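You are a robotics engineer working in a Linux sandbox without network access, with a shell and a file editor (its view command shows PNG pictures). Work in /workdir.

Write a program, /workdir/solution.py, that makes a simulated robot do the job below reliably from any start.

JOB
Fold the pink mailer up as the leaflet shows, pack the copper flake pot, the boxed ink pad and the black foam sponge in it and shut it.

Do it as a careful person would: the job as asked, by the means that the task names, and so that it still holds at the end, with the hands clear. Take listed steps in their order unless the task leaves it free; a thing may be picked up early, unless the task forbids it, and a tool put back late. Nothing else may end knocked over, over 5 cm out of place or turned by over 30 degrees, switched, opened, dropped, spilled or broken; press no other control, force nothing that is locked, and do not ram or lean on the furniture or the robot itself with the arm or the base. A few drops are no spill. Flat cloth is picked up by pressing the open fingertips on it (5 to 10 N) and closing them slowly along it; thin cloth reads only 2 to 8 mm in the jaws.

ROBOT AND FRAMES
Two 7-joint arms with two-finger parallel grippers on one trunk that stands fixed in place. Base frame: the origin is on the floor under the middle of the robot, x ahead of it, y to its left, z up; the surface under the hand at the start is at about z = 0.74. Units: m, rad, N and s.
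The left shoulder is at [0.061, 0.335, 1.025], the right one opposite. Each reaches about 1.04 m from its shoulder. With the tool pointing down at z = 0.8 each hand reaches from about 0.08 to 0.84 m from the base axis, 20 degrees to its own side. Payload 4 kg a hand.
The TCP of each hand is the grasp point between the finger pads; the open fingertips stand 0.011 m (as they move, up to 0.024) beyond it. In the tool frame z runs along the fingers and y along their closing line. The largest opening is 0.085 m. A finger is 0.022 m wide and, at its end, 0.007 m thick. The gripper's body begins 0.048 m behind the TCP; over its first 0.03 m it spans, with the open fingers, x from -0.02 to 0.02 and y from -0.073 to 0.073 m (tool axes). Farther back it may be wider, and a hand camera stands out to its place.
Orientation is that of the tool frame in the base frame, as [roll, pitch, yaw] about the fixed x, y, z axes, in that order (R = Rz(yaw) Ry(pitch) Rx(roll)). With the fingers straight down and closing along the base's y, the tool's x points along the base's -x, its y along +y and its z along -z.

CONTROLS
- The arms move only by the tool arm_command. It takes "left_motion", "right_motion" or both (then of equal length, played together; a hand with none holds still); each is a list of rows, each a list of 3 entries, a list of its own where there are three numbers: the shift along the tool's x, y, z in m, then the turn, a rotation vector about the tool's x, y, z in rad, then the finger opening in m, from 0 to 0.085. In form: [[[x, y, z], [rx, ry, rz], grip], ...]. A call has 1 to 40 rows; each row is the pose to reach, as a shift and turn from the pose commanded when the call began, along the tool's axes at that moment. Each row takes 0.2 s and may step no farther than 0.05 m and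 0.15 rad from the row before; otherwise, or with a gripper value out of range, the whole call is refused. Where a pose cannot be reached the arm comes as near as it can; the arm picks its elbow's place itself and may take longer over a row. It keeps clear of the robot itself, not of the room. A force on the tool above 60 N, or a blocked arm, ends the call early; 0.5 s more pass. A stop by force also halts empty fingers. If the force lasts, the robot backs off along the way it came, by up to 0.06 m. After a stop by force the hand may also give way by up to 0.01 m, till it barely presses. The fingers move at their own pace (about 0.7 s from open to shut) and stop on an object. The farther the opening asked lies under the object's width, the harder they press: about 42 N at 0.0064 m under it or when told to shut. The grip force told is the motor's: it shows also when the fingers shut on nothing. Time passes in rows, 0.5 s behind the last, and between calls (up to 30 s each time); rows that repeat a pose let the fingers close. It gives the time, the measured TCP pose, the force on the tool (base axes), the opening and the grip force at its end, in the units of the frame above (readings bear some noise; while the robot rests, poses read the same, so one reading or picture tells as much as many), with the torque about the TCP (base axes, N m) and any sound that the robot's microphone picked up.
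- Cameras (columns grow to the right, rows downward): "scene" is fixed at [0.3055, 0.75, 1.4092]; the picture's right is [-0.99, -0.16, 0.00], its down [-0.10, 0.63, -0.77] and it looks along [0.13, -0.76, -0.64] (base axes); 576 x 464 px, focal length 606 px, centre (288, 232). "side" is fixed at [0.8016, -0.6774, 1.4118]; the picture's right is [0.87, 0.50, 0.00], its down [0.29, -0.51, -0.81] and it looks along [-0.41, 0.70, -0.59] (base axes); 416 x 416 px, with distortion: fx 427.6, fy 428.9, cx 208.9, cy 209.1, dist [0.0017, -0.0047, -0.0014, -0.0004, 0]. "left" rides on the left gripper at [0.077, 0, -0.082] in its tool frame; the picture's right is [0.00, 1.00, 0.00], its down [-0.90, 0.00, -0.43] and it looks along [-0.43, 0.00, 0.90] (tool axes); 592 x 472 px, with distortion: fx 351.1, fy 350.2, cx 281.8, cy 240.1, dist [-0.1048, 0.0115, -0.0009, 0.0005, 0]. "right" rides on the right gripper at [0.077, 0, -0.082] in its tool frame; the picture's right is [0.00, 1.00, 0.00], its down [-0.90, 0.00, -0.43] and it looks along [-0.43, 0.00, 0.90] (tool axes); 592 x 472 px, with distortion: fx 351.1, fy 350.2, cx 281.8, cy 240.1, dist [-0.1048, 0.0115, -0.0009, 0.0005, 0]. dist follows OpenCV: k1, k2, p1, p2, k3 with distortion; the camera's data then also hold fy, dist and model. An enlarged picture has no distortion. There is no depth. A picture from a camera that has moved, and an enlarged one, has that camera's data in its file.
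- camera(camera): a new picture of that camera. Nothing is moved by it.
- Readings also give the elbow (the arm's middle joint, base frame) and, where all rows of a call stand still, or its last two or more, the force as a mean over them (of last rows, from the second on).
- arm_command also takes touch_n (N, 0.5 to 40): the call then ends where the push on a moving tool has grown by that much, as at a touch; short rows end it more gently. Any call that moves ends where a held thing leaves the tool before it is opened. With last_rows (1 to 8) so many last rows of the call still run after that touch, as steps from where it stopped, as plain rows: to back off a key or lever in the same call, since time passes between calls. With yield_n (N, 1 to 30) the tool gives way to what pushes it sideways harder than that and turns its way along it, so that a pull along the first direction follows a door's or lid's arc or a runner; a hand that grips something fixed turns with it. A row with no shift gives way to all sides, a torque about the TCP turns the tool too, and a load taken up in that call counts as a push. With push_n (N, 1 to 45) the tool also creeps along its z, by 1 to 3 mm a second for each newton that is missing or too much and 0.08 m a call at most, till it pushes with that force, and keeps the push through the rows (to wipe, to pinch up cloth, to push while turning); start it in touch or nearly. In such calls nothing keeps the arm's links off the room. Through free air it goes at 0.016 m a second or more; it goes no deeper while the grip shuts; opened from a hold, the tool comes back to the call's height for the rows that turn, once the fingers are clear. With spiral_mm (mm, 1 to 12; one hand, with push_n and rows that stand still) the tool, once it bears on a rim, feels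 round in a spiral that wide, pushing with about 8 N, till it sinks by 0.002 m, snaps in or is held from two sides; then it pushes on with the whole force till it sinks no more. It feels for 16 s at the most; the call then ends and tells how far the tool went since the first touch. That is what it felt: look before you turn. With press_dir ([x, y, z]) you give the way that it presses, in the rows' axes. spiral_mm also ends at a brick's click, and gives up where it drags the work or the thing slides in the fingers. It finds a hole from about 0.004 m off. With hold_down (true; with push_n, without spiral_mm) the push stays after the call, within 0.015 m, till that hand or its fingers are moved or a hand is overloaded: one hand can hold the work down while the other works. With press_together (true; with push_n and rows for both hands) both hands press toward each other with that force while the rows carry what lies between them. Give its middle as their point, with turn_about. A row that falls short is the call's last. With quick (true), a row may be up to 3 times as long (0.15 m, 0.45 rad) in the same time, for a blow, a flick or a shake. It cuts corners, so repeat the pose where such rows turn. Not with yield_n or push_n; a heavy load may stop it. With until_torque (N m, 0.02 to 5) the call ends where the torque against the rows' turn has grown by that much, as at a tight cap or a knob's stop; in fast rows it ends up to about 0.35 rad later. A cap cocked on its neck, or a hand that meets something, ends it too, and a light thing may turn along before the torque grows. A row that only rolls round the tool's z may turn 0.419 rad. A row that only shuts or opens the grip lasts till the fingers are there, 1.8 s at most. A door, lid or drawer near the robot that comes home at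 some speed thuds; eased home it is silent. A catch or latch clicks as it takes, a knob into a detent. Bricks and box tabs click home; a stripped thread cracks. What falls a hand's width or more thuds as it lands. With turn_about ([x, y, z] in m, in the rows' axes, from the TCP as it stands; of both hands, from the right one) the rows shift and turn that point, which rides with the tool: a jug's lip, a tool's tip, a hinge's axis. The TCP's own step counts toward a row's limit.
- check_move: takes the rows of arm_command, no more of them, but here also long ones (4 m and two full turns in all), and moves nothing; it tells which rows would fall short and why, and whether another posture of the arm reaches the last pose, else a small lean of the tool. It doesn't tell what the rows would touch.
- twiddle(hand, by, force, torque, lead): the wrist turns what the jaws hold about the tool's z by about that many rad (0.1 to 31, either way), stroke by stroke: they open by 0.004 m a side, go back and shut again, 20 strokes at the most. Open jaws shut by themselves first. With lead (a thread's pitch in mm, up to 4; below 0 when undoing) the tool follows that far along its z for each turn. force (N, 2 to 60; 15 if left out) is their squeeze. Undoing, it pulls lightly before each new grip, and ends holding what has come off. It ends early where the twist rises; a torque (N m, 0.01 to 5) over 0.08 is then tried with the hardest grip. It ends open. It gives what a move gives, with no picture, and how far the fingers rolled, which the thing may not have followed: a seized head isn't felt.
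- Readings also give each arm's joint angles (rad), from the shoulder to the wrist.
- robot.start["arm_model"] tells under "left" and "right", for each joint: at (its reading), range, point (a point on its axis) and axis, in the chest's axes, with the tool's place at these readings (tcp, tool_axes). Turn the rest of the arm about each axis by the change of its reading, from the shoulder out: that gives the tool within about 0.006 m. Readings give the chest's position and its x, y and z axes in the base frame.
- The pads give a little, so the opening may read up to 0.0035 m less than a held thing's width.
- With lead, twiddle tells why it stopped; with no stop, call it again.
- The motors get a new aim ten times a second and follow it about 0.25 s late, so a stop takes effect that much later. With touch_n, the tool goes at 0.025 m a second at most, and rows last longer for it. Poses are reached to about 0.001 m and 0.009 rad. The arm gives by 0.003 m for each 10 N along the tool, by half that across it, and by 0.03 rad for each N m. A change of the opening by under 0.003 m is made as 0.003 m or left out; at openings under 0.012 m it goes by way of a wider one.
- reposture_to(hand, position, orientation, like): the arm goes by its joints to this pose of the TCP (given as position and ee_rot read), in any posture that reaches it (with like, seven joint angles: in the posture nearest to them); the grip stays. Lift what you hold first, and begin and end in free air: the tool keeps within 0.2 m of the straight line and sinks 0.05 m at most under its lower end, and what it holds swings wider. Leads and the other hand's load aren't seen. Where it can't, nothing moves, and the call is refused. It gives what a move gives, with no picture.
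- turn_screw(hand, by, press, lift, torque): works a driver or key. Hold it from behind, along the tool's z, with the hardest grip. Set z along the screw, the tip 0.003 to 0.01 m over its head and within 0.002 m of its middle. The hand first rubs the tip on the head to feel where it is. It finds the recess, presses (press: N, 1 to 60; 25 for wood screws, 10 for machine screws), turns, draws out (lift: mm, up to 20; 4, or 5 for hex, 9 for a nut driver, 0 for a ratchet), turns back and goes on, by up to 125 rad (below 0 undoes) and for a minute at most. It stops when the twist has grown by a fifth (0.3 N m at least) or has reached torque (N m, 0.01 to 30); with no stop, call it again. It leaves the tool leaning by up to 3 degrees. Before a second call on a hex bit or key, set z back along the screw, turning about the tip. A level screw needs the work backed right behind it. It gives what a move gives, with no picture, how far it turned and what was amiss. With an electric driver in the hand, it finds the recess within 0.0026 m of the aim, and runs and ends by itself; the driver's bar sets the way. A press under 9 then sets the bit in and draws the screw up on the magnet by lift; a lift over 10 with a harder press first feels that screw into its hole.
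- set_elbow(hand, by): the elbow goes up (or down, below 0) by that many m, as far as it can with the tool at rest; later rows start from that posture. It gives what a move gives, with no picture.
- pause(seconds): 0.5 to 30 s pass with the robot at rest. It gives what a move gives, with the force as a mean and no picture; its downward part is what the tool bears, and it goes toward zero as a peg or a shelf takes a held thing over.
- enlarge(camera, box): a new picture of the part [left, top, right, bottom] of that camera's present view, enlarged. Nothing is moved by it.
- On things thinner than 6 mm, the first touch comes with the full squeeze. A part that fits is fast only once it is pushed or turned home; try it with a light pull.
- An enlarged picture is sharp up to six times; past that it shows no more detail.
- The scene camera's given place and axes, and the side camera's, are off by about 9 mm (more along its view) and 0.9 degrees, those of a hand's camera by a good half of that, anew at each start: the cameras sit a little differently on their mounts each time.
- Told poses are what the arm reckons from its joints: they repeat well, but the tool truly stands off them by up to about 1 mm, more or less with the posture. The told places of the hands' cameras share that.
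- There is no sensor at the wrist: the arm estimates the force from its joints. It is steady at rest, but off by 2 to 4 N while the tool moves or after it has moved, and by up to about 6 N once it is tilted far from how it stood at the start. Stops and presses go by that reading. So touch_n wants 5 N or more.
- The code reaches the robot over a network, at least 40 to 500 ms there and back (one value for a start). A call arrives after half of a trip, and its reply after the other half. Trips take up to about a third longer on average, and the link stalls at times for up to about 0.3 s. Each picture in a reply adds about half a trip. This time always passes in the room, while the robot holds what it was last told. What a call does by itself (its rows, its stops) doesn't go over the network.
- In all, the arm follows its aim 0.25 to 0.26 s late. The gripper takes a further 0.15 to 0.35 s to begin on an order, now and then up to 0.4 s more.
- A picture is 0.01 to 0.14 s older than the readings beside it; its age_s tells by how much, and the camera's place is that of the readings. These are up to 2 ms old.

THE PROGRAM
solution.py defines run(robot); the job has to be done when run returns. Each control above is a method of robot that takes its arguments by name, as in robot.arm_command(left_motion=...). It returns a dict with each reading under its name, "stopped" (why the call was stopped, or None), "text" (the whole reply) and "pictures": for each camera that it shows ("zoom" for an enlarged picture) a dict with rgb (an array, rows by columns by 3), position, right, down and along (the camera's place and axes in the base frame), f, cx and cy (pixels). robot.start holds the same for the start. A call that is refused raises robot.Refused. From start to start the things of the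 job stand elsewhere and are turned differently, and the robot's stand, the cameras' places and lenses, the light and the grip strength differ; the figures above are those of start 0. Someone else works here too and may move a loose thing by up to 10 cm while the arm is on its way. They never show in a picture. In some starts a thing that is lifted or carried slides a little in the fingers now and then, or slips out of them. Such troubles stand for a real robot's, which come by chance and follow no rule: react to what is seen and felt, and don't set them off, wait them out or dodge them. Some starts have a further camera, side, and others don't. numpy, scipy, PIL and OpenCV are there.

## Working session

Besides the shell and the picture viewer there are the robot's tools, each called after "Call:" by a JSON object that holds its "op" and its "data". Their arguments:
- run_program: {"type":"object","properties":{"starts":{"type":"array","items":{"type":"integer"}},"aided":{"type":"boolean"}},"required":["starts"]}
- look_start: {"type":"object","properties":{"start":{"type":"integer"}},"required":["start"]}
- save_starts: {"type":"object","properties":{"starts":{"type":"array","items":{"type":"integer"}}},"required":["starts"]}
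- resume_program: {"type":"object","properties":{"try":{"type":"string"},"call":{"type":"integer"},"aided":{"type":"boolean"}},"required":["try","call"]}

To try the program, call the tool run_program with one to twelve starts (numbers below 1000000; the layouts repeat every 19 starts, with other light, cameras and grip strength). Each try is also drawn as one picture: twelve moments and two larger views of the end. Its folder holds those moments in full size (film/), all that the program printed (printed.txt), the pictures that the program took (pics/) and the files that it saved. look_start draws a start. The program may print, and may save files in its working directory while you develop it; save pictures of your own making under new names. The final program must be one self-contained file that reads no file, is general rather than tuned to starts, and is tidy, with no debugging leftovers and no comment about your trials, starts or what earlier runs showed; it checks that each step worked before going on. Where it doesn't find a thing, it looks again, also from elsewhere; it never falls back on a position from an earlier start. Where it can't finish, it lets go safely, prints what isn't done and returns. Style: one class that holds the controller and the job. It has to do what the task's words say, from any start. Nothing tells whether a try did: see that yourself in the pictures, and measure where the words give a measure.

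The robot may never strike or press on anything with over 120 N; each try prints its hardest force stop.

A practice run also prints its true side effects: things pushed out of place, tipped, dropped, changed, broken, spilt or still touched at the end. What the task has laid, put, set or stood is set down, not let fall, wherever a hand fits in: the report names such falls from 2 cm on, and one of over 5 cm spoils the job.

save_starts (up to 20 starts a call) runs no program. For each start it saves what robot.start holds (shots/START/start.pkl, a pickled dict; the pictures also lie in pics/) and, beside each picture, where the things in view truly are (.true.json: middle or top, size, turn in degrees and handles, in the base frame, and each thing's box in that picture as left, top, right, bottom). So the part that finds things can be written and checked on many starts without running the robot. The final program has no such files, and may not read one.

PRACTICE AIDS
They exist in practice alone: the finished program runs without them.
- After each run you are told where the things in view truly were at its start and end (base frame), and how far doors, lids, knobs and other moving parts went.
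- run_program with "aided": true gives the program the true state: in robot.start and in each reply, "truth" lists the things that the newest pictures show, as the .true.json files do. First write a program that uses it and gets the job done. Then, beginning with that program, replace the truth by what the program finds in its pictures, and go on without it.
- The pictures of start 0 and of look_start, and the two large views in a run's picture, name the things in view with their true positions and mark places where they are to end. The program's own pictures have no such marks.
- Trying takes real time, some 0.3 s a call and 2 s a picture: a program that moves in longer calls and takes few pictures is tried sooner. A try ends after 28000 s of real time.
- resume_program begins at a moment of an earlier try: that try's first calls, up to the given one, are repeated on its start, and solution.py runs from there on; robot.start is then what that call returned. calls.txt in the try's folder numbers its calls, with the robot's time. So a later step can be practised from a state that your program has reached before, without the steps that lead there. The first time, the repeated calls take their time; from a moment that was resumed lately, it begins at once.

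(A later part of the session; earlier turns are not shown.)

```bash
cd /workdir && cat dev/body.py
```

```text
class Job:
    def __init__(self, robot):
        self.robot = robot
        self.reply = robot.start
        self.aim = {s: (*self.measured(s), float(np.clip(self.opening(s), 0, OPEN))) for s in HAND}
        self.mounts = {s: np.zeros(6) for s in HAND}
        self.origin, self.heading = BENCH, 0.0
        self.folds = {name: 0.0 for name in PANELS if name != "base"}
        self.overview = []
        self.goods = {}  # those on the table, as last seen
        self.picked = None  # the hand that carries one, and the pose it was taken in
        self.packed = set()
        self.floor = np.zeros(FLOOR, np.float32)  # where the mailer's floor is taken
        self.clicks = 0
        self.troubles = (RuntimeError, robot.Refused)

    # ---- arms

    def measured(self, s):
        angles = self.reply[HAND[s] + "_ee_rot"]
        return A(self.reply[HAND[s] + "_position"]), Rotation.from_euler("xyz", angles).as_matrix()

    def opening(self, s):
        return self.reply[HAND[s] + "_opening"]

    def force(self, s):
        return A(self.reply[HAND[s] + "_wrist_force"])

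    @staticmethod
    def swing_and_spin(s, turn):
        """Split an orientation into its lean and a spin within the wrist's range."""
        axis = np.cross([0, 0, -1.0], turn[:, 2])
        size = np.linalg.norm(axis)
        swing = axis * (np.arctan2(size, -turn[2, 2]) / size if size > 1e-9 else 0)
        flat = cv2.Rodrigues(swing)[0].T @ turn @ DOWN
        spin = np.degrees(np.arctan2(flat[1, 0], flat[0, 0]))
        return swing, s * ((s * spin + 45) % 360 - 45)

    def rows(self, s, stops, step, pace):
        """Poses from the present aim through the stops, at most step and pace apart."""
        poses, last = [], self.aim[s]
        for stop in stops:
            (swing0, spin0), (swing1, spin1) = (self.swing_and_spin(s, p[1]) for p in (last, stop))
            angle = np.linalg.norm(swing1 - swing0) + np.radians(abs(spin1 - spin0))
            count = int(max(np.linalg.norm(stop[0] - last[0]) / step, angle / pace)) + 1
            for k in np.arange(1, count + 1) / count:
                turn = cv2.Rodrigues(swing0 + k * (swing1 - swing0))[0] @ rot("z", spin0 + k * (spin1 - spin0)) @ DOWN
                poses.append((last[0] + k * (stop[0] - last[0]), turn, stop[2]))
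            last = stop
        return poses

    def motions(self, paths):
        """Each hand's poses as the rows of a command."""
        def row(aim, place, turn, grip):
            return [(aim[1].T @ (place - aim[0])).tolist(), Rotation.from_matrix(aim[1].T @ turn).as_rotvec().tolist(), float(grip)]

        return {HAND[s] + "_motion": [row(self.aim[s], *pose) for pose in path] for s, path in paths.items()}

    def reaches(self, stops):
        """Whether the hands could go through their stops, one hand after the other."""
        paths = {s: self.rows(s, own, 0.25, 0.7) for s, own in stops.items()}
        length, waited = sum(map(len, paths.values())), 0
        for s, path in paths.items():
            paths[s] = ([self.aim[s]] * waited + path + path[-1:] * length)[:length]
            waited += len(path)
        try:
            return "short" not in self.robot.check_move(**self.motions(paths))["text"]
        except self.robot.Refused:
            return False

    def move(self, stops, step=0.04, pace=0.12, carrying=False, **options):
        """Lead each hand through its stops. Tells whether it got there without the touch asked for.

        Card that slides off the fingers reads as a lost load, which ends a move only when carrying.
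        """
        hitches = 0
        while stops:
            paths = {s: self.rows(s, own, step, pace) for s, own in stops.items()}
            length, before = min(40, max(map(len, paths.values()))), dict(self.aim)
            parts = {s: (path + path[-1:] * length)[:length] for s, path in paths.items()}
            self.reply = self.robot.arm_command(**self.motions(parts), **options)
            self.aim.update({s: part[-1] for s, part in parts.items()})
            text = self.reply["text"]
            self.clicks += sum(line.count("click") for line in text.splitlines() if line.startswith("heard"))
            hitch = re.search(r"(?:stopped in|out of reach.*?) row (\d+).*", text)
            if not hitch and not self.reply["stopped"]:
                stops = {s: path[length:] for s, path in paths.items() if path[length:]}
                continue
            row, reason = (int(hitch[1]), hitch[0]) if hitch else (length, str(self.reply["stopped"]))
            for s in HAND if self.reply["stopped"] else paths:
                self.aim[s] = (*self.measured(s), paths[s][min(row, len(paths[s])) - 1][2] if s in paths else before[s][2])
            slid, short = "held thing" in reason, re.search(r"short by ([\d.]+) m", reason)
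            hitches += 1
            if "touch_n" in options and not slid and not short:
                return False
            if slid and carrying:
                self.picked = None
            if hitches > 8 or not (slid and not carrying or short and float(short[1]) < 0.02):
                raise RuntimeError(reason)
            stops = {s: paths[s][min(row, len(paths[s])) - slid:] if s in paths else [before[s]] * slid for s in HAND}
            stops = {s: own for s, own in stops.items() if own}
        return True

    def go(self, s, *stops, **options):
        return self.move({s: stops}, **options)

    def grip(self, s, grip):
        self.go(s, *[(*self.aim[s][:2], grip)] * 4)

    def let_go(self, s, grip=0.04, distance=0.06):
        self.grip(s, grip)
        self.go(s, self.drawn_back(self.aim[s], distance))

    def way_out(self, s):
        """Stops that take a hand straight up, then out to its own side."""
        return [self.raised(self.aim[s], max(0.0, 1.0 - self.aim[s][0][2])), (A([0.42, s * 0.36, 1.02]), tool(s, 90), self.aim[s][2])]

    def park(self, *sides):
        self.move({s: self.way_out(s) for s in sides})

    def settle_arms(self):
        """Give both arms the posture from which the wrists have most room."""
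        for s in HAND:
            place, turn = A([0.42, s * 0.36, 1.02]), tool(s, 90)
            self.reply = self.robot.reposture_to(
                hand=HAND[s], position=place.tolist(), orientation=Rotation.from_matrix(turn).as_euler("xyz").tolist(),
                like=[0.0, 0.25, 0.0, 1.6, 0.0, 1.3, 1.5])
            self.aim[s] = (place, turn, self.aim[s][2])

    def back_off(self):
        """Set down what is carried, let go of the card and clear both hands."""
        if self.picked:
            (s, pose), self.picked = self.picked, None
            with suppress(*self.troubles):
                self.go(s, self.raised(self.aim[s], max(0.0, 0.87 - self.aim[s][0][2])), self.raised(pose, 0.1), step=0.02)
                self.set_down(s, pose, 0.03)
        for s in HAND:
            with suppress(*self.troubles):
                if self.aim[s][0][2] < 0.98:
                    self.let_go(s, float(np.clip(self.opening(s) + 0.012, 0.025, OPEN)), 0.08)
        for s in HAND:
            with suppress(*self.troubles):
                self.park(s)
        self.settle_arms()

    def bear_down(self, s, newtons):
        """Lower a hand that is in touch until it presses with about that force."""
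        for _ in range(4):
            missing = newtons - self.force(s)[2]
            if missing < 3:
                break
            self.go(s, self.raised(self.aim[s], -min(missing / 2800, 0.012)), step=0.006)

    def ease_off(self, s):
        """Take the load off a pressing hand, then lift it and set it upright."""
        pose = (*self.measured(s), self.aim[s][2])
        self.go(s, self.raised(pose, 0.005), self.raised(pose, 0.02), step=0.01)
        self.go(s, self.raised(pose, 0.04), self.upright_over(s, pose, 0.14))

    # ---- poses, given in the mailer's frame

    @property
    def axes(self):
        return rot("z", self.heading)

    def at(self, tip, turn, grip, offset=(0, 0, 0)):
        """The pose that puts the middle of the fingertips (plus offset, in tool axes) at tip."""
        turn = self.axes @ turn
        return self.origin + self.axes @ A(tip, float) - turn @ (A(offset) + [0, 0, finger_length(grip)]), turn, grip

    def against(self, point, way, turn, grip):
        """The pose in which the fingertips, pushing along way, just reach point."""
        way = A(way, float)
        return self.at(A(point) - way * finger_reach(turn, grip, way), turn, grip)

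    def behind(self, panel, uv, folds, turn):
        """The shut fingertips on the outer face of a panel, at its flat coordinates uv."""
        frame, shift = panel_frame(panel, folds)
        return self.against(frame @ [*uv, 0] + shift, frame[:, 2], turn, 0.0)

    def astride(self, s, panel, uv, folds, slant, grip, gap=0.0):
        """The fingertips either side of a wall at uv, come from its free edge and slant degrees from side s."""
        axis = PANELS[panel][2]
        frame, shift = panel_frame(panel, folds)
        z = -np.cos(np.radians(slant)) * np.cross([0, 0, 1.0], axis) - np.sin(np.radians(slant)) * A([0, s, 0])
        y = A([0, 0, -s * axis[1]])
        return *self.at(frame @ (A([*uv, CARD / 2]) - gap * z) + shift, frame @ np.c_[np.cross(y, z), y, z], 0.0)[:2], grip

    def rolled(self, pose, s, degrees):
        """A pose carried round the blank's edge on side s, which lifts the other side."""
        turn = self.axes @ rot("x", -s * degrees) @ self.axes.T
        pivot = self.origin + self.axes @ [0, s * 0.145, 0]
        return pivot + turn @ (pose[0] - pivot), turn @ pose[1], pose[2]

    @staticmethod
    def raised(pose, height):
        return pose[0] + [0, 0, height], pose[1], pose[2]

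    def upright_over(self, s, pose, height):
        return pose[0] + [0, 0, height], rot("z", self.swing_and_spin(s, pose[1])[1]) @ DOWN, pose[2]

    @staticmethod
    def drawn_back(pose, distance):
        return pose[0] - distance * pose[1][:, 2], pose[1], pose[2]

    # ---- looking

    @staticmethod
    def viewpoint(target, turn, distance):
        """The pose from which the hand's camera sees target that far off, clear of the fingers."""
        return A(target) - turn @ (A([0.077, 0, -0.082]) + distance * A([-0.22, 0, 0.975])), turn, 0.0

    def photograph(self, poses, via=False):
        """Views from these poses of the hands, which may go by way of their parking places."""
        self.move({s: self.way_out(s) * via + [pose, pose] for s, pose in poses.items()})
        views = [dict(read_picture(self.robot.camera(camera=HAND[s])["pictures"][HAND[s]]), side=s) for s in poses]
        return [remounted(view, self.mounts[view["side"]]) for view in views]

    def overlook(self, x, y=0.22, distance=0.5):
        lean = np.interp(x, [0.37, 0.65], [8, -16])
        return self.photograph({s: self.viewpoint([x, s * y, TABLE], tool(s, 0, back=lean), distance) for s in HAND})

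    def measure_blank(self, rows):
        """Find the flat blank, and learn from its outline how the hands' cameras sit on their mounts."""
        self.settle_arms()
        views = [view for x in rows for view in self.overlook(x)]
        x, y, heading = search_mailer(views, BENCH[:2], {}, range(-180, 180, 5))
        middle = A([x, y, TABLE]) + rot("z", heading) @ [0.05, 0, 0]
        self.park(LEFT, RIGHT)
        for s in HAND:
            for yaw in (0, 90, 180):
                views += self.photograph({s: self.viewpoint(middle, tool(s, yaw, out=15, back=-8), 0.36)})
            self.park(s)

        def scene(values):
            corners = mailer_corners(*values[:3], {})
            return [(remounted(view, values[3:9] if view["side"] == LEFT else values[9:]), corners) for view in views]

        spreads = A([0.02, 0.02, 5] + ([0.005] * 3 + [0.01] * 3) * 2)
        values, met = fit_outline(scene, [x, y, heading] + [0] * 12, spreads, (24, 14, 8, 5, 4))
        self.note("survey", met, values)  #D
        if met < 0.8:
            raise RuntimeError("its outline does not fit")
        self.origin, self.heading = A([*values[:2], TABLE]), (values[2] + 180) % 360 - 180
        self.mounts = {LEFT: values[3:9], RIGHT: values[9:]}
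        self.overview = [view for view, _ in scene(values)[:4]]

    def survey(self):
        for rows in ((0.37, 0.57), (0.43, 0.63), (0.32, 0.5)):
            try:
                return self.measure_blank(rows)
            except self.troubles as trouble:
                print(f"While looking for the flat blank: {trouble}")
        raise RuntimeError("the flat blank was not found")

    def fit_mailer(self, views, place, folds):
        """The share of the outline met, and the place and folds that meet it best, starting from those given."""
        def scene(values):
            corners = mailer_corners(*values[:3], dict(zip(folds, values[3:])))
            return [(view, corners) for view in views]

        spreads = A([0.015, 0.015, 5] + [2 if abs(angle) < 4 else 6 for angle in folds.values()])
        values, met = fit_outline(scene, [*place, *folds.values()], spreads, (24, 14, 8, 5, 4))
        return met, values

    def locate(self, expected=(), sides=tuple(HAND)):
        """Measure the mailer's place and folds; expected names those that should have changed."""
        guesses = [{**self.folds, **{name: self.folds[name] + share * (fold - self.folds[name]) for name, fold in dict(expected).items()}}
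                   for share in ((1, 0, 0.5) if expected else (1,))]
        for lean, distance in ((38, 0.42), (24, 0.5), (50, 0.45)):
            corners = mailer_corners(*self.origin[:2], self.heading, guesses[0])
            middle = (corners.min(0) + corners.max(0)) / 2
            middle[2], back = TABLE + 0.03, np.interp(middle[0], [0.53, 0.7], [0, -20])
            views = self.photograph({s: self.viewpoint(middle, tool(s, 90, lean, back), distance) for s in sides}, via=True)
            fits = []
            for folds in guesses:
                if not fits or fits[0][0] < 0.95:
                    fits.append(self.fit_mailer(views, (*self.origin[:2], self.heading), folds))
            if max(fit[0] for fit in fits) < 0.75:
                headings = self.heading + np.arange(-60, 61, 6)
                fits += [self.fit_mailer(views, search_mailer(views, self.origin[:2], folds, headings), folds) for folds in guesses[:2]]
            met, values = max(fits, key=lambda fit: fit[0])
            self.note("locate", met, values, views)  #D
            if met > 0.65:
                self.origin, self.heading = A([*values[:2], TABLE]), (values[2] + 180) % 360 - 180
                self.folds = dict(zip(self.folds, values[3:]))
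                self.park(*sides)
                return
        raise RuntimeError("the mailer was not recognised")

    def look_closer(self, place, kind=None):
        """The thing nearest to a place, seen from just above it, or None."""
        for distance in (0.24, 0.4, 0.24, 0.24):
            s = LEFT if place[1] > 0 else RIGHT
            if self.aim[-s][0][2] < 1.0 or s * self.aim[-s][0][1] > -0.3:
                self.park(-s)
            view, = self.photograph({s: self.viewpoint([*place, TABLE + 0.015], tool(s, 90, out=5), distance)})
            things = [thing for thing in find_things(view) if kind in (None, thing["kind"])]
            thing = min(things, key=lambda thing: np.linalg.norm(thing["middle"] - place), default=None)
            self.note("thing", thing, view)  #D
            if thing is None or np.linalg.norm(thing["middle"] - place) > 0.14:
                if distance > 0.3:
                    break
            elif distance < 0.3 and np.linalg.norm(thing["middle"] - place) < 0.025:
                self.goods[thing["kind"]] = thing
                return thing
            else:
                place = thing["middle"]
        return None

    def find_goods(self, kinds, views=()):
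        """Search the table, in the views given and then in new ones, until these goods are found."""
        for row in (None, (0.37,), (0.57,), (0.3, 0.3, 0.38), (0.5, 0.3, 0.38), (0.65, 0.3, 0.38), (0.4, 0.5, 0.38), (0.6, 0.5, 0.38)):
            if row:
                self.park(LEFT, RIGHT)
                views = self.overlook(*row)
            tried = []
            for thing in sorted((thing for view in views for thing in find_things(view)), key=lambda thing: thing["middle"][0]):
                place = thing["middle"]
                known = tried + [good["middle"] for good in self.goods.values()]
                inside = all(np.abs((place - self.origin[:2]) @ self.axes[:2, :2]) < [0.06, 0.095])
                near = np.hypot(place[0], abs(place[1]) - 0.2) < 0.75
                if near and not inside and all(np.linalg.norm(place - other) > 0.035 for other in known):
                    tried.append(place)
                    self.look_closer(place)
                if set(kinds) <= set(self.goods):
                    return
        raise RuntimeError("not found: " + ", ".join(set(kinds) - set(self.goods)))
```

```bash
cd /workdir && cat dev/vis.py
```

```text
SLABS = {name: A([[u, v, z] for z in (0, CARD) for u, v in panel[3]]) for name, panel in PANELS.items()}
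SLAB_STARTS = np.cumsum([0] + [len(slab) for slab in SLABS.values()])


def mailer_corners(x, y, heading, folds):
    """The corners of all panels in the base frame, panel after panel."""
    frames = {name: panel_frame(name, folds) for name in SLABS}
    corners = np.vstack([slab @ frames[name][0].T + frames[name][1] for name, slab in SLABS.items()])
    return corners @ rot("z", heading).T + [x, y, TABLE]


def read_picture(picture):
    """A hand camera's picture, undistorted, as brightness and pinkness measured against the table's."""
    lens = A([[picture["f"], 0, picture["cx"]], [0, picture.get("fy", picture["f"]), picture["cy"]], [0, 0, 1]])
    rgb = cv2.undistort(picture["rgb"].astype(np.float32), lens, A(picture.get("dist", np.zeros(5)), float))
    red, green, blue = np.log(cv2.GaussianBlur(rgb, (0, 0), 0.8) + 8).transpose(2, 0, 1)
    row, column = np.indices(red.shape)
    clear = (row - lens[1, 2]) / lens[1, 1] - 0.1 < 0.7 * np.maximum(np.abs(column - lens[0, 2]) / lens[0, 0] - 0.16, 0)
    light = (red + green + blue) / 3
    table = clear & (np.abs(red - green) < 0.2) & (light >= np.percentile(light[clear], 90) - 0.6)
    if not table.any():
        table = clear
    redness, yellowness, light = (layer - np.median(layer[table]) for layer in (red - green, green - blue, light))
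    return {"pink": np.minimum(redness, redness - yellowness), "tint": np.hypot(redness, yellowness), "light": light,
            "clear": clear.astype(np.float32), "lens": lens, "place": A(picture["position"], float),
            "axes": np.c_[picture["right"], picture["down"], picture["along"]]}


def remounted(view, mount):
    """The view with its camera shifted and turned on its mount."""
    return dict(view, place=view["place"] + view["axes"] @ mount[:3], axes=view["axes"] @ cv2.Rodrigues(mount[3:])[0])


def project(view, points):
    rays = (points - view["place"]) @ view["axes"]
    return rays[..., :2] / np.maximum(rays[..., 2:], 1e-3) * np.diag(view["lens"])[:2] + view["lens"][:2, 2]


def sample(view, layer, pixels):
    return cv2.remap(view[layer], pixels.astype(np.float32), None, cv2.INTER_LINEAR)


def plan(view, layer, corner, shape, cell, height=0.0):
    """A layer of the view laid out on a level plane; rows run along x from corner, columns along y."""
    grid = np.moveaxis(np.indices(shape), 0, -1) * cell + corner
    return sample(view, layer, project(view, np.dstack([grid, np.full(shape, TABLE + height)])))


def outline_points(pixels):
    """Points on the outline of the projected mailer: the two corners each lies between, how far along, its normal."""
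    hulls = [first + cv2.convexHull(pixels[first:end].astype(np.float32), returnPoints=False).ravel()
             for first, end in zip(SLAB_STARTS, SLAB_STARTS[1:])]
    start, end = np.concatenate(hulls), np.concatenate([np.roll(hull, -1) for hull in hulls])
    span = pixels[end] - pixels[start]
    length = np.linalg.norm(span, axis=1) + 1e-9
    normal = span[:, ::-1] * [1, -1] / length[:, None]
    counts = np.minimum(length / 6, 60).astype(int)
    edge = np.repeat(np.arange(len(start)), counts)
    share = np.concatenate([(np.arange(count) + 0.5) / max(count, 1) for count in counts])
    points = pixels[start[edge]] + share[:, None] * span[edge]
    free = np.ones(len(edge), bool)
    for gap in (0.3, 5):
        outside = (points + gap * normal[edge]) @ normal.T - (pixels[start] * normal).sum(1)
        free &= np.maximum.reduceat(outside, np.cumsum([0] + [len(hull) for hull in hulls[:-1]]), axis=1).min(1) > 0
    return start[edge[free]], end[edge[free]], share[free, None], normal[edge[free]]


def match_outline(view, corners, reach):
    """Pair the mailer's expected outline with the nearest pink edges, up to reach pixels away.

    Gives a function that tells how far a changed view and corners miss those edges, and how many points should have been seen.
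    """
    start, end, share, normal = outline_points(project(view, corners))
    points = project(view, corners[start] + share * (corners[end] - corners[start]))
    offsets = np.arange(-reach - 3, reach + 4)
    rays = points[:, None] + offsets[:, None] * normal[:, None]
    pink, light, clear = (sample(view, layer, rays) for layer in ("pink", "light", "clear"))
    pink, usable = np.clip(pink, 0, 0.45), (clear > 0.99) & (light > -1.0)
    inner, outer = (pink[:, :-6] + pink[:, 1:-5] + pink[:, 2:-4]) / 3, (pink[:, 4:-2] + pink[:, 5:-1] + pink[:, 6:]) / 3
    step, usable = inner - outer, usable[:, 6:] & (clear[:, :-6] > 0.99)
    merit = np.where(usable & (step > 0.14) & (outer < 0.16), step - 0.1 * np.abs(offsets[3:-3]) / reach, -1)
    row, best = np.arange(len(points)), merit[:, 1:-1].argmax(1) + 1
    before, peak, after = (step[row, best + k] for k in (-1, 0, 1))
    shift = best - reach + np.clip((after - before) / (2 * np.maximum(2 * peak - before - after, 1e-3)), -1, 1)
    found = merit[row, best] > 0

    def misses(view, moved):
        pixels = project(view, moved[start] + share * (moved[end] - moved[start]))
        return (((pixels - points) * normal).sum(1) - shift)[found]

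    return misses, np.count_nonzero(usable[:, reach] | found)


def fit_outline(scene, values, spreads, reaches):
    """Adjust values until the outlines that scene(values) gives, as views and corners, lie on the pink edges.

    Gives the values and the share of the outline that was met.
    """
    guess = A(values, float)
    offsets = np.zeros(len(guess))
    for reach in reaches:
        matches = [match_outline(view, corners, reach) for view, corners in scene(guess + offsets * spreads)]
        scale = max(0.7, reach / 5)

        def errors(offsets):
            seen = scene(guess + offsets * spreads)
            miss = np.concatenate([match[0](view, corners) for match, (view, corners) in zip(matches, seen)])
            return np.r_[0.4 * np.sign(miss) * np.sqrt(np.log1p((miss / scale) ** 2)), offsets]

        offsets = least_squares(errors, offsets, max_nfev=4).x
    values = guess + offsets * spreads
    met = sum(np.count_nonzero(np.abs(match[0](*seen)) < 2.5) for match, seen in zip(matches, scene(values)))
    return values, met / max(sum(match[1] for match in matches), 60)


def search_mailer(views, near, folds, headings):
    """The place and heading in which the mailer, so folded, covers most pink and least else."""
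    cell, half, corner, shape = 0.006, 70, A([0.1, -0.5]), (130, 167)
    maps = [(np.where(plan(view, "pink", *frame) > 0.17, 1, -1) * plan(view, "clear", *frame)).astype(np.float32)
            for view in views for frame in [(corner - half * cell, np.add(shape, 2 * half), cell)]]
    best = (-np.inf,)
    for heading in headings:
        corners, scores = mailer_corners(*near, heading, folds), 0
        for view, seen in zip(views, maps):
            rays = corners - view["place"]
            shadow = view["place"][:2] + rays[:, :2] * (TABLE - view["place"][2]) / np.minimum(rays[:, 2:], -0.05)
            cells = np.round((shadow - near) / cell + half).astype(np.int32)[:, ::-1]
            template = np.zeros((2 * half + 1,) * 2, np.float32)
            for first, end in zip(SLAB_STARTS, SLAB_STARTS[1:]):
                cv2.fillConvexPoly(template, cv2.convexHull(cells[first:end].copy()), 1.0)
            scores = scores + cv2.matchTemplate(seen, template, cv2.TM_CCORR)
        best = max(best, (scores.max(), *(corner + cell * A(np.unravel_index(scores.argmax(), shape))), heading))
    return best[1:]


def find_things(view):
    """The small things that stand free in a view: kind, middle, direction of the longer side, size."""
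    cell = 0.002 * (view["place"][2] - TABLE)
    corner, shape = view["place"][:2] - 450 * cell, (900, 900)
    light, pink, tint, clear = (plan(view, layer, corner, shape, cell, 0.015) for layer in ("light", "pink", "tint", "clear"))
    card = cv2.dilate(cv2.morphologyEx((pink > 0.14).astype(np.uint8), cv2.MORPH_OPEN, np.ones((15, 15))), np.ones((9, 9))) > 0
    ground = card | ((tint < 0.2) & (light > -0.8))
    shade = np.clip(np.exp(cv2.GaussianBlur(light, (0, 0), 0.8)) * 150, 0, 255).astype(np.uint8)
    marks = ((cv2.Canny(shade, 22, 45, L2gradient=True) > 0) | (light < -1.1)) & ~card & (cv2.erode(clear, np.ones((9, 9))) > 0.99)
    marks = cv2.morphologyEx(marks.astype(np.uint8), cv2.MORPH_CLOSE, np.ones((7, 7)))
    things = []
    for contour in cv2.findContours(marks, cv2.RETR_LIST, cv2.CHAIN_APPROX_SIMPLE)[0]:
        hull = cv2.convexHull(contour)
        middle, size, angle = cv2.minAreaRect((hull[:, 0, ::-1] * cell).astype(np.float32))
        width, length = sorted(size)
        if cv2.contourArea(contour, True) > 0 or width < 0.015 or not 0.028 < length < 0.072:
            continue
        body = cv2.fillConvexPoly(np.zeros_like(marks), hull, 1)
        around = cv2.dilate(body, np.ones((21, 21))) > body
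        inside = body > 0
        if clear[around].min() < 0.99 or ground[around].mean() < 0.7 or card[inside].mean() > 0.4:
            continue
        dark = np.mean(light[inside] < -0.9)
        if dark < 0.15 and width < 0.021:
            continue
        kind = INK_PAD if dark < 0.15 else SPONGE if length > 1.45 * width else POT
        things.append({"kind": kind, "middle": corner + middle, "angle": angle + 90 * (size[1] > size[0]),
                       "width": width, "length": length})
    return things


def free_table(views, place):
    """Whether some view shows bare table all round a place."""
    for view in views:
        light, tint, clear = (plan(view, layer, place - 0.06, (30, 30), 0.004) for layer in ("light", "tint", "clear"))
        if clear.min() > 0.99 and tint.max() < 0.18 and light.min() > -0.7 and np.ptp(light) < 0.35:
            return True
    return False
```

```bash
cd /workdir && cat dev/dbg.py dev/mk.py dev/x6.py && diff dev/st_055.py dev/st.py; ls runs | tail -20
```

```text
import pickle,time
from PIL import Image
SHORT={'front wall':'F','back wall':'B','lid':'lid','tuck flap':'tuck','left lid wing':'Lw','right lid wing':'Rw','left front ear':'Lfe','right front ear':'Rfe','left back ear':'Lbe','right back ear':'Rbe','left outer wall':'Lo','left wall top':'Lt','left inner wall':'Li','right outer wall':'Ro','right wall top':'Rt','right inner wall':'Ri'}
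KEY={'F':'front','B':'back','lid':'lid','tuck':'tuck'}
for _S,_s in(('L',1),('R',-1)):
    for _a,_b in(('w','wing'),('fe','front ear'),('be','back ear'),('o','outer'),('t','top'),('i','inner')): KEY[_S+_a]=(_b,_s)
YEK={v:k for k,v in KEY.items()}
QUIET=('side88','side180','ear','back','picked','set','deep')
def f3(v,k=1000,d=0): return '['+' '.join('%.*f'%(d,x*k) for x in v)+']'
class _R:
    def __init__(s,r): s._r=r; s.start=r.start; s.Refused=r.Refused; s.n=0; s.T={}; s.fresh={}; s.pics=[]; s.loud=False
    def __getattr__(s,k):
        f=getattr(s._r,k)
        def g(**kw):
            r=f(**kw); s.n+=1
            t={t['name']:t for t in r.get('truth') or []}
            if k=='camera':
                s.T.update(t); s.fresh.update(t)
                if kw['camera'] in('left','right'): p=dict(r['pictures'][kw['camera']]); p['rgb']=cv2.imencode('.png',np.ascontiguousarray(p['rgb']))[1]; s.pics.append((s.n,kw['camera'],p,t))
            elif k!='enlarge': s.fresh={}
            for l in r['text'].split('\n')*(k!='check_move' or s.loud):
                if any(w in l for w in('sound','heard','click','thud','micro','out of reach','short','keeps clear','stopped')): print('   >>',s.n,l[:130].replace('; the commanded pose is now the measured one',''))
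            return r
        return g
class Dev(Job):
    def __init__(s,robot,n0=0):
        r=_R(robot); r.n=n0
        if 'left_position' not in r.start: r.start=r.pause(seconds=0.5)
        Job.__init__(s,r); s.shots=[]; s.cams={}; s.states={}; s.watch=(); s.peek=(); s.fits=[]; s.k=max(FIRST,1)-1
    def steps(s): return list(Job.steps(s))[max(FIRST,1)-1:LAST]
    def survey(s):
        if not FIRST: Job.survey(s)
    def angles(s): return {SHORT[k[12:]]:t['now'] for k,t in s.robot.fresh.items() if 'now' in t and k[12:] in SHORT}
    def truth(s,tag='',cams=('scene','side'),size=0.2,q=(0.02,0,0.05),show=None):
        for cam in cams:
            try: c=s.robot.camera(camera=cam)['pictures'][cam]
            except s.robot.Refused: continue
            if cam==show:
                d=s.origin+s.axes@A(q)-c['position']; z=d@c['along']; x=c['cx']+c['f']*(d@c['right'])/z; y=c['cy']+c['f']*(d@c['down'])/z; w=c['f']*size/z
                H,Wd=c['rgb'].shape[:2]
                im=s.robot.enlarge(camera=cam,box=[int(max(0,x-w)),int(max(0,y-w*.8)),int(min(Wd,x+w)),int(min(H,y+w*.8))])['pictures']['zoom']['rgb']
                s.shot(im,tag)
        m=s.robot.fresh.get('pink mailer')
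        print('  #%d'%s.robot.n,tag,' '.join('%s=%.0f'%kv for kv in sorted(s.angles().items()) if abs(kv[1])>1.5),(f3(s.axes.T@(A(m['centre'])-s.origin)),round((m['yaw']+270-s.heading)%360-180),m['tilt']) if m else '')
    def shot(s,im,tag):
        im=cv2.resize(np.ascontiguousarray(im),(480,384),interpolation=cv2.INTER_AREA); cv2.putText(im,tag,(5,20),0,0.7,(255,255,0),2); s.shots.append(im)
    def where(s,h):
        p,R=s.measured(h); return s.axes.T@(p+R@A([0,0,finger_length(s.aim[h][2])])-s.origin)
    def rep(s,tag,*hs):
        print('  ',tag,'#%d'%s.robot.n,*['%s%s e%s F%s g%.1f'%(HAND[k][0],f3(s.where(k)),f3(s.axes.T@(s.measured(k)[0]-s.aim[k][0])),f3(s.axes.T@s.force(k),1),s.opening(k)*1000) for k in hs or HAND])
    def note(s,tag,*a):
        if tag in('survey','locate'):
            met,v=a[:2]; m=s.robot.fresh.get('pink mailer') or s.robot.T.get('pink mailer'); an=s.angles(); o=''
            if m: o='err%s %.1f'%(f3(v[:2]-m['centre'][:2],d=1),(v[2]-m['yaw']+90)%360-180)
            if tag=='locate':
                o+=' '+' '.join('%s=%.0f%s'%(YEK[k],x,'/%.0f'%an[YEK[k]] if abs(an.get(YEK[k],x)-x)>1.5 else '' if YEK[k] in an or not m else '?') for k,x in zip(s.folds,v[3:]) if abs(x-s.folds[k])>3 or abs(an.get(YEK[k],x)-x)>4)
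                s.fits.append((s.robot.n,v,s.folds,met))
            print('  ',tag,'#%d met %.2f at%s %.0f'%(s.robot.n,met,f3(v[:2]),v[2]),o)
        elif tag=='thing':
            t=a[0]
            if not t: print('   thing none')
            else:
                T=s.robot.fresh.get(t['kind']); e=T and t['middle']-T['centre'][:2]
                if T is None or np.abs(e).max()>0.0035: print('   thing',t['kind'][:5],f3(t['middle']),f3([t['width'],t['length']]),T and f3(e))
        elif tag=='step': s.k+=1; s.states[s.k]=s.state(); print('%d %s #%d t=%.0f'%(s.k,a[0],s.robot.n,s.reply['clock']))
        elif tag=='again': s.truth('again',show='scene')
        elif tag=='abort': s.truth('abort',show='side'); s.truth('abort',cams=('scene',),show='scene')
        elif tag=='plan': print('   plan #%d'%s.robot.n,*a)
        elif tag=='contents':
            print('   contents',a[1].sum(),*[(k[:5],f3(s.axes.T@(A(t['centre'])-s.origin))) for k,t in s.robot.fresh.items() if k in GOODS])
        else:
            if tag not in QUIET: s.rep(tag,*a)
            if tag in s.watch: s.truth(tag,show='side')
            elif tag in s.peek: s.truth(tag)
    def state(s): return dict(n=s.robot.n,packed=s.packed.copy(),floor=np.argwhere(s.floor[::5,::5]).tolist(),origin=list(s.origin),heading=float(s.heading),folds={k:float(v) for k,v in s.folds.items()},mounts={k:list(map(float,v)) for k,v in s.mounts.items()},
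        goods={k:dict(t,middle=list(map(float,t['middle']))) for k,t in s.goods.items()},aim={h:(p.tolist(),R.tolist(),float(g)) for h,(p,R,g) in s.aim.items()})
    def load(s,d):
        s.packed=d.get('packed',set())
        for i,j in d.get('floor',[]): s.floor[5*i:5*i+5,5*j:5*j+5]=1
        s.origin=A(d['origin']); s.heading=d['heading']; s.folds=d['folds']; s.mounts={k:A(v) for k,v in d['mounts'].items()}
        s.goods={k:dict(t,middle=A(t['middle'])) for k,t in d['goods'].items()}; s.aim={h:(A(p),A(R),g) for h,(p,R,g) in d['aim'].items()}
    def save(s):
        pickle.dump(s.states,open('states.pkl','wb')); pickle.dump((s.robot.pics,s.fits,s.mounts),open('pics.pkl','wb'))
        for k in range(0,len(s.shots),12):
            S=s.shots[k:k+12]; c=min(len(S),4 if len(S)>6 else 3); Wd=np.zeros((384*((len(S)+c-1)//c),480*c,3),np.uint8)
            for j,im in enumerate(S): Wd[j//c*384:j//c*384+384,j%c*480:j%c*480+480]=im
            Image.fromarray(Wd).save('sheet%d.jpg'%(k//12),quality=88)
def run(robot):
    b=Dev(robot,STATE['n'] if STATE else 0); b.watch=WATCH; b.peek=PEEK
    if STATE: b.load(STATE)
    try: b.run(); b.states[b.k+1]=b.state()
    finally: b.save()
"""mk.py [last=N] [from=RUN:STEP] [watch=a,b] [peek=a,b] [x=file]"""
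import sys,pickle,py_compile,numpy as np
np.set_printoptions(legacy='1.25')
o=dict(a.split('=') for a in sys.argv[1:]); R=lambda n:open('/workdir/dev/%s.py'%n).read()
st=None; first=0
if 'from' in o:
    r,first,*k=o['from'].split(':'); first=int(first); st=pickle.load(open('/workdir/runs/%s/states.pkl'%r,'rb'))[int(k[0]) if k else first]; print('resume',r,'call',st['n'])
cfg='STATE=%r\nFIRST=%d;LAST=%s;WATCH=%r;PEEK=%r\n'%(st,first,o.get('last',99),o.get('watch','').split(','),o.get('peek','').split(','))
open('/workdir/solution.py','w').write(R('head')+R('vis')+R('body')+R('st')+R('dbg')+cfg+(R(o['x']) if 'x' in o else '')); py_compile.compile('/workdir/solution.py',doraise=True)
def fold_side(self, s):
    def look(tag):
        for cam in ('scene','side'): self.robot.camera(camera=cam)
        a=self.angles(); o,t,i=(np.radians(a.get(k,np.nan)) for k in('Ro','Rt','Ri'))
        v=93.5+63*np.cos(o)+7*np.cos(o+t)+63.5*np.cos(o+t+i); z=1.5+63*np.sin(o)+7*np.sin(o+t)+63.5*np.sin(o+t+i)
        print('%-10s'%tag,' '.join('%s=%.1f'%(k,a[k]) for k in('F','B','Ro','Rt','Ri') if k in a),'tip v %.2f z %.2f'%(v,z),'hand',f3(self.where(s),d=1),f3(self.force(s),1),'g%.1f/%.0f'%(1000*self.opening(s),self.reply['right_grip_force']))
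    def at(z,g,n=5): self.go(s, *[self.clamp_pose(s, z, g)] * n, step=0.003); look('%.0f g%.0f'%(z*1000,g*1000))
    self.hold_lid(-s, 72)
    self.clicks = 0
    self.roll_side(s)
    self.go(s, self.clamp_pose(s, 0.019, 0.04), self.clamp_pose(s, 0.021, 0.02), step=0.01)
    at(0.021,0.003); at(0.021,0.0075); at(-0.005,0.0075); at(-0.005,0.0075,15); at(-0.005,0.014); at(0.004,0.014); at(0.010,0.014); at(0.013,0.014)
    at(-0.005,0.014); at(-0.005,0.0075); at(-0.005,0.003); at(-0.005,0.003,15); at(-0.005,0.0075); at(0.017,0.0075)
    raise SystemExit
Dev.fold_side=fold_side
166c166
<             lift = [self.at_front_edge(s, v, 0, 0.07, height) for height in (0.12, 0)] * (self.folds["front"] < 6)
---
>             lift = [self.at_front_edge(s, v, 0, 0.07, height) for height in (0.12, 0) if self.folds["front"] < 6]
278c278
<         return self.astride(s, "lid", (0.2, s * 0.072), folds, 70, grip, gap)
---
>         return self.astride(s, "lid", (0.196, s * 0.05), folds, 60, grip, gap)
282c282
<         ready = self.lid_pose(s, start, 0.06, 0.09)
---
>         ready = self.lid_pose(s, start, 0.06, 0.11)
291c291
<         self.let_go(-s, distance=0.09)
---
>         self.let_go(-s, distance=0.11)
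322c322
<     def clamp_pose(self, s, height, grip=0.0075):
---
>     def clamp_pose(self, s, height, grip):
324c324
<         return *self.at([0.015, s * 0.0902, height], tool(s, 0, back=-35), 0.0)[:2], grip
---
>         return *self.at([0.026, s * 0.0902, height], tool(s, 0, back=-35), 0.0)[:2], grip
327,328c327,330
<         """With the wall pinched lightly, the palm presses its tabs down into their slots."""
<         self.go(s, *[self.clamp_pose(s, -0.005)] * 3, step=0.003)
---
>         """Squeeze the wall flush, then ease the jaws and let the palm press its tabs down into their slots."""
>         self.grip(s, 0.003)
>         self.grip(s, 0.0075)
>         self.go(s, *[self.clamp_pose(s, -0.005, 0.0075)] * 8, step=0.003)
330c332
<         self.go(s, self.clamp_pose(s, 0.016), step=0.01)
---
>         self.go(s, self.clamp_pose(s, 0.017, 0.0075), step=0.01)
333,340c335,346
<         """Push the front wall upright, so that the corner of its ear no longer holds up the side wall's top."""
<         def pose(fold):
<             return self.behind("front", (-0.108, -s * 0.012), {"front": fold}, tool(s, 0, out=52, back=-10))
< 
<         ready = self.drawn_back(pose(65), 0.08)
<         self.go(s, self.raised(ready, 0.08), ready, pose(65))
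<         self.go(s, pose(96), step=0.008)
<         self.go(s, pose(70), self.drawn_back(pose(65), 0.15))
---
>         """Leave the lid to push the front wall upright, or its ear would hold up the clamped side wall's top."""
>         def pose(u):
>             return self.against([u, -s * 0.012, 0.052], [1, 0, 0], tool(s, 0, out=52, back=-10), 0.0)
> 
>         held, ready = self.aim[s], self.drawn_back(pose(-0.08), 0.08)
>         self.let_go(s, distance=0.11)
>         clear = self.aim[s]
>         self.go(s, self.raised(ready, 0.08), ready, pose(-0.08))
>         self.go(s, pose(-0.03), step=0.005, touch_n=20)
>         self.note("prop", s)  #D
>         self.go(s, pose(-0.08), self.drawn_back(pose(-0.08), 0.15), clear, (*held[:2], clear[2]))
>         self.pinch(s)
346,351c352,357
<         self.go(s, self.clamp_pose(s, 0.019, 0.04), *[self.clamp_pose(s, 0.021)] * 5, step=0.01)
<         self.note("deep", s)  #D
<         self.press_tabs(s)
<         self.let_go(-s, distance=0.09)
<         if not self.clicks:
<             self.prop_front(-s)
---
>         self.go(s, self.clamp_pose(s, 0.019, 0.04), self.clamp_pose(s, 0.021, 0.02), step=0.01)
>         for press in range(6):
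>             if press % 2 == 0:
>                 self.grip(s, 0.003)
>                 self.note("deep", s)  #D
>                 self.prop_front(-s)
353c359,362
<         self.let_go(s, 0.03, 0.08)
---
>             if self.clicks:
>                 break
>         self.let_go(s, 0.035, 0.08)
>         self.let_go(-s, distance=0.11)
387c396
<         self.let_go(LEFT, distance=0.09)
---
>         self.let_go(LEFT, distance=0.11)
049_start8
050_start8
051_start8
052_start8
053_start8
054_start8
055_start8
056_start10
056_start14
056_start7
057_start10
057_start12
057_start14
057_start15
057_start3
057_start7
058_start10
059_start7
060_start7
061_start7
```

```bash
cd /workdir && tail -60 runs/061*/printed.txt; ls runs/061*; tail -70 runs/060*/printed.txt
```

```text
10 roll the right side wall #212 t=417
21 g3      F=78.3 B=91.3 Ro=90.5 Rt=55.6 Ri=123.5 tip v 86.70 z 4.90 hand [24.4 -91.1 21.2] [-3 4 0] g9.6/33
21 g8      F=79.2 B=91.3 Ro=90.4 Rt=54.7 Ri=122.5 tip v 84.66 z 5.06 hand [24.5 -90.1 21.4] [-2 4 -2] g10.8/12
-5 g8      F=80.7 B=91.3 Ro=90.4 Rt=56.5 Ri=121.4 tip v 85.31 z 4.85 hand [27.2 -89.8 15.3] [-9 -2 39] g11.2/13
-5 g8      F=81.9 B=91.3 Ro=90.1 Rt=65.7 Ri=114.1 tip v 86.89 z 3.87 hand [27.1 -90.0 13.7] [-7 -2 38] g10.0/11
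-5 g14     F=81.6 B=91.3 Ro=90.1 Rt=60.2 Ri=115.8 tip v 82.99 z 4.62 hand [24.7 -91.5 14.5] [-0 3 4] g14.4/0
4 g14      F=82.2 B=91.3 Ro=90.1 Rt=67.8 Ri=106.9 tip v 81.15 z 3.89 hand [25.2 -89.5 13.4] [-5 2 21] g14.4/0
10 g14     F=82.3 B=91.3 Ro=89.9 Rt=68.3 Ri=106.9 tip v 81.69 z 3.83 hand [25.5 -89.9 13.9] [-3 3 10] g14.4/1
13 g14     F=82.3 B=91.3 Ro=89.7 Rt=68.1 Ri=107.4 tip v 82.04 z 3.87 hand [25.6 -90.5 14.6] [-2 3 4] g14.4/1
-5 g14     F=82.4 B=91.3 Ro=89.6 Rt=71.1 Ri=104.3 tip v 81.80 z 3.55 hand [25.4 -89.8 12.8] [-9 -2 37] g14.4/0
-5 g8      F=82.3 B=91.3 Ro=89.7 Rt=69.8 Ri=106.3 tip v 82.62 z 3.62 hand [25.0 -90.1 12.2] [-7 -2 37] g13.2/20
-5 g3      F=82.3 B=91.3 Ro=89.7 Rt=69.8 Ri=106.7 tip v 83.06 z 3.59 hand [25.4 -90.0 12.2] [-6 -2 37] g12.8/19
-5 g3      F=82.5 B=91.3 Ro=89.9 Rt=70.6 Ri=109.5 tip v 87.01 z 3.34 hand [26.0 -90.1 12.0] [-4 -2 36] g10.0/28
-5 g8      F=82.4 B=91.3 Ro=90.0 Rt=68.7 Ri=111.3 tip v 86.98 z 3.54 hand [23.5 -91.8 12.9] [-0 0 4] g9.6/5
17 g8      F=82.4 B=91.3 Ro=90.0 Rt=68.0 Ri=111.9 tip v 86.90 z 3.62 hand [25.1 -91.6 15.0] [-0 2 -4] g9.6/8
calls.txt
film
film.png
pics
pics.pkl
printed.txt
solution.py
states.pkl
10 roll the right side wall #212 t=417
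  #226 deep B=91 F=78 Lw=-2 Rbe=90 Rfe=90 Ri=123 Ro=90 Rt=56 Rw=-2 ('[11 -2 2]', 1, 0)
   prop #230 l[-49 -12 51] e[-8 -0 -1] F[-9 3 2] g0.0
  #232 prop B=91 F=81 Lbe=88 Lfe=88 Rbe=90 Rfe=90 Ri=120 Ro=90 Rt=60 Rw=-2 ('[28 -5 2]', -4, 0)
   seat #237 r[27 -88 14] e[1 2 19] F[-8 -2 38] g9.6
  #239 seat B=91 F=82 Rbe=90 Rfe=90 Ri=111 Ro=90 Rt=69 ('[11 0 2]', 2, 0)
   seat #243 r[27 -89 13] e[1 1 18] F[-8 -4 38] g10.0
  #245 seat B=91 F=82 Lw=-2 Rbe=90 Rfe=90 Ri=110 Ro=90 Rt=70 ('[10 0 2]', 1, 0)
  #249 deep B=91 F=82 Lw=-2 Rbe=90 Rfe=90 Ri=112 Ro=90 Rt=68 ('[10 -1 2]', 1, 1)
   prop #253 l[-47 -13 52] e[-6 -1 0] F[-7 3 2] g0.0
  #255 prop B=91 F=91 Lbe=88 Lfe=88 Rbe=90 Rfe=90 Ri=112 Ro=90 Rt=68 ('[22 -4 3]', -3, 1)
   seat #260 r[27 -88 13] e[1 2 18] F[-9 -1 36] g10.0
  #262 seat B=91 F=91 Lw=-2 Rbe=90 Rfe=90 Ri=109 Ro=90 Rt=71 ('[10 0 2]', 2, 0)
   seat #266 r[28 -88 13] e[2 2 18] F[-7 -2 36] g10.0
  #268 seat B=91 F=91 Lw=-2 Rbe=90 Rfe=90 Ri=109 Ro=90 Rt=71 ('[10 0 2]', 2, 0)
  #272 deep B=91 F=91 Lw=-2 Rbe=90 Rfe=90 Ri=111 Ro=90 Rt=69 ('[10 -1 3]', 1, 1)
   prop #276 l[-47 -12 51] e[-6 -0 -1] F[-9 3 2] g0.0
  #278 prop B=91 F=91 Lbe=88 Lfe=88 Rbe=90 Rfe=90 Ri=112 Ro=90 Rt=68 ('[22 -4 3]', -2, 2)
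   seat #283 r[27 -88 13] e[2 2 18] F[-7 -3 33] g10.0
  #285 seat B=91 F=83 Lw=-2 Rbe=90 Rfe=90 Ri=109 Ro=90 Rt=71 ('[10 1 2]', 2, 0)
   seat #289 r[28 -88 13] e[2 2 18] F[-7 -3 36] g10.0
  #291 seat B=91 F=83 Lw=-2 Rbe=90 Rfe=90 Ri=109 Ro=90 Rt=71 ('[9 1 2]', 2, 0)
   locate #299 met 0.89 at[482 5] 5 err[-0.3 1.3] -0.2 Lbe=94/88 Rfe=94/86 Rbe=94/88 Ro=48 Rt=47/40 Ri=47/72
  #303 again Lbe=88 Lfe=88 Rfe=86 Ri=72 Ro=49 Rt=40 ('[0 -1 1]', 0, 0)
  #317 deep B=90 F=79 Rbe=89 Rfe=89 Ri=87 Ro=88 Rt=63 ('[5 -3 1]', 1, 0)
   prop #321 l[-45 -12 52] e[-4 -0 0] F[-4 4 2] g0.0
  #323 prop B=81 F=91 Lbe=88 Lfe=88 Rbe=89 Rfe=89 Ri=74 Ro=88 Rt=74 ('[23 -9 1]', -6, 0)
While trying to roll the right side wall: the fingers did not close on the card
   >> 327 stopped in row 3 (right hand): the held thing left the tool
   locate #337 met 0.87 at[506 -25] -8 err[-0.6 0.5] 0.1 Rfe=94/86 Rbe=93/84 Ri=47/67
  #341 again Lfe=88 Rbe=84 Rfe=86 Ri=67 Ro=50 Rt=44 ('[1 -0 1]', 0, 0)
  #355 deep B=91 F=79 Rbe=89 Rfe=89 Ri=87 Ro=88 Rt=62 ('[7 -4 1]', 1, 0)
   prop #359 l[-44 -11 52] e[-3 1 0] F[-4 4 2] g0.0
  #361 prop B=81 F=91 Lbe=88 Lfe=88 Rbe=89 Rfe=89 Ri=75 Ro=88 Rt=73 ('[24 -9 1]', -5, 0)
While trying to roll the right side wall: the fingers did not close on the card
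   locate #374 met 0.90 at[499 -23] -15 err[-0.9 -0.0] 0.3 Rfe=94/86 Rbe=93/85 Rt=48/44 Ri=47/68
  #378 again Lfe=88 Rbe=85 Rfe=86 Ri=68 Ro=50 Rt=44 ('[1 0 1]', 0, 0)
   >> 379 left hand out of reach, approached as far as the arm can: row 10 (row 10: joint 6 at its end (1 is at the shoulder); short by 0.02
While trying to roll the right side wall: out of reach, approached as far as the arm can: row 10 (row 10: joint 6 at its end (1 is at the shoulder); short by 0.021 m and 0.07 rad)
   locate #386 met 0.89 at[499 -23] -15 err[-1.1 -0.2] 0.3 Lfe=93/88 Rfe=95/86 Rbe=93/85 Rt=50/44 Ri=50/68
  #390 again Lfe=88 Rbe=85 Rfe=86 Ri=68 Ro=50 Rt=44 ('[1 0 1]', 0, 0)
  #393 abort Lfe=88 Rbe=85 Rfe=86 Ri=68 Ro=50 Rt=44 ('[1 0 1]', 0, 0)
  #395 abort Lfe=88 Rbe=85 Rfe=86 Ri=68 Ro=50 Rt=44 ('[1 0 1]', 0, 0)
Stopped: could not roll the right side wall. Not done: roll the right side wall; roll the left side wall
```

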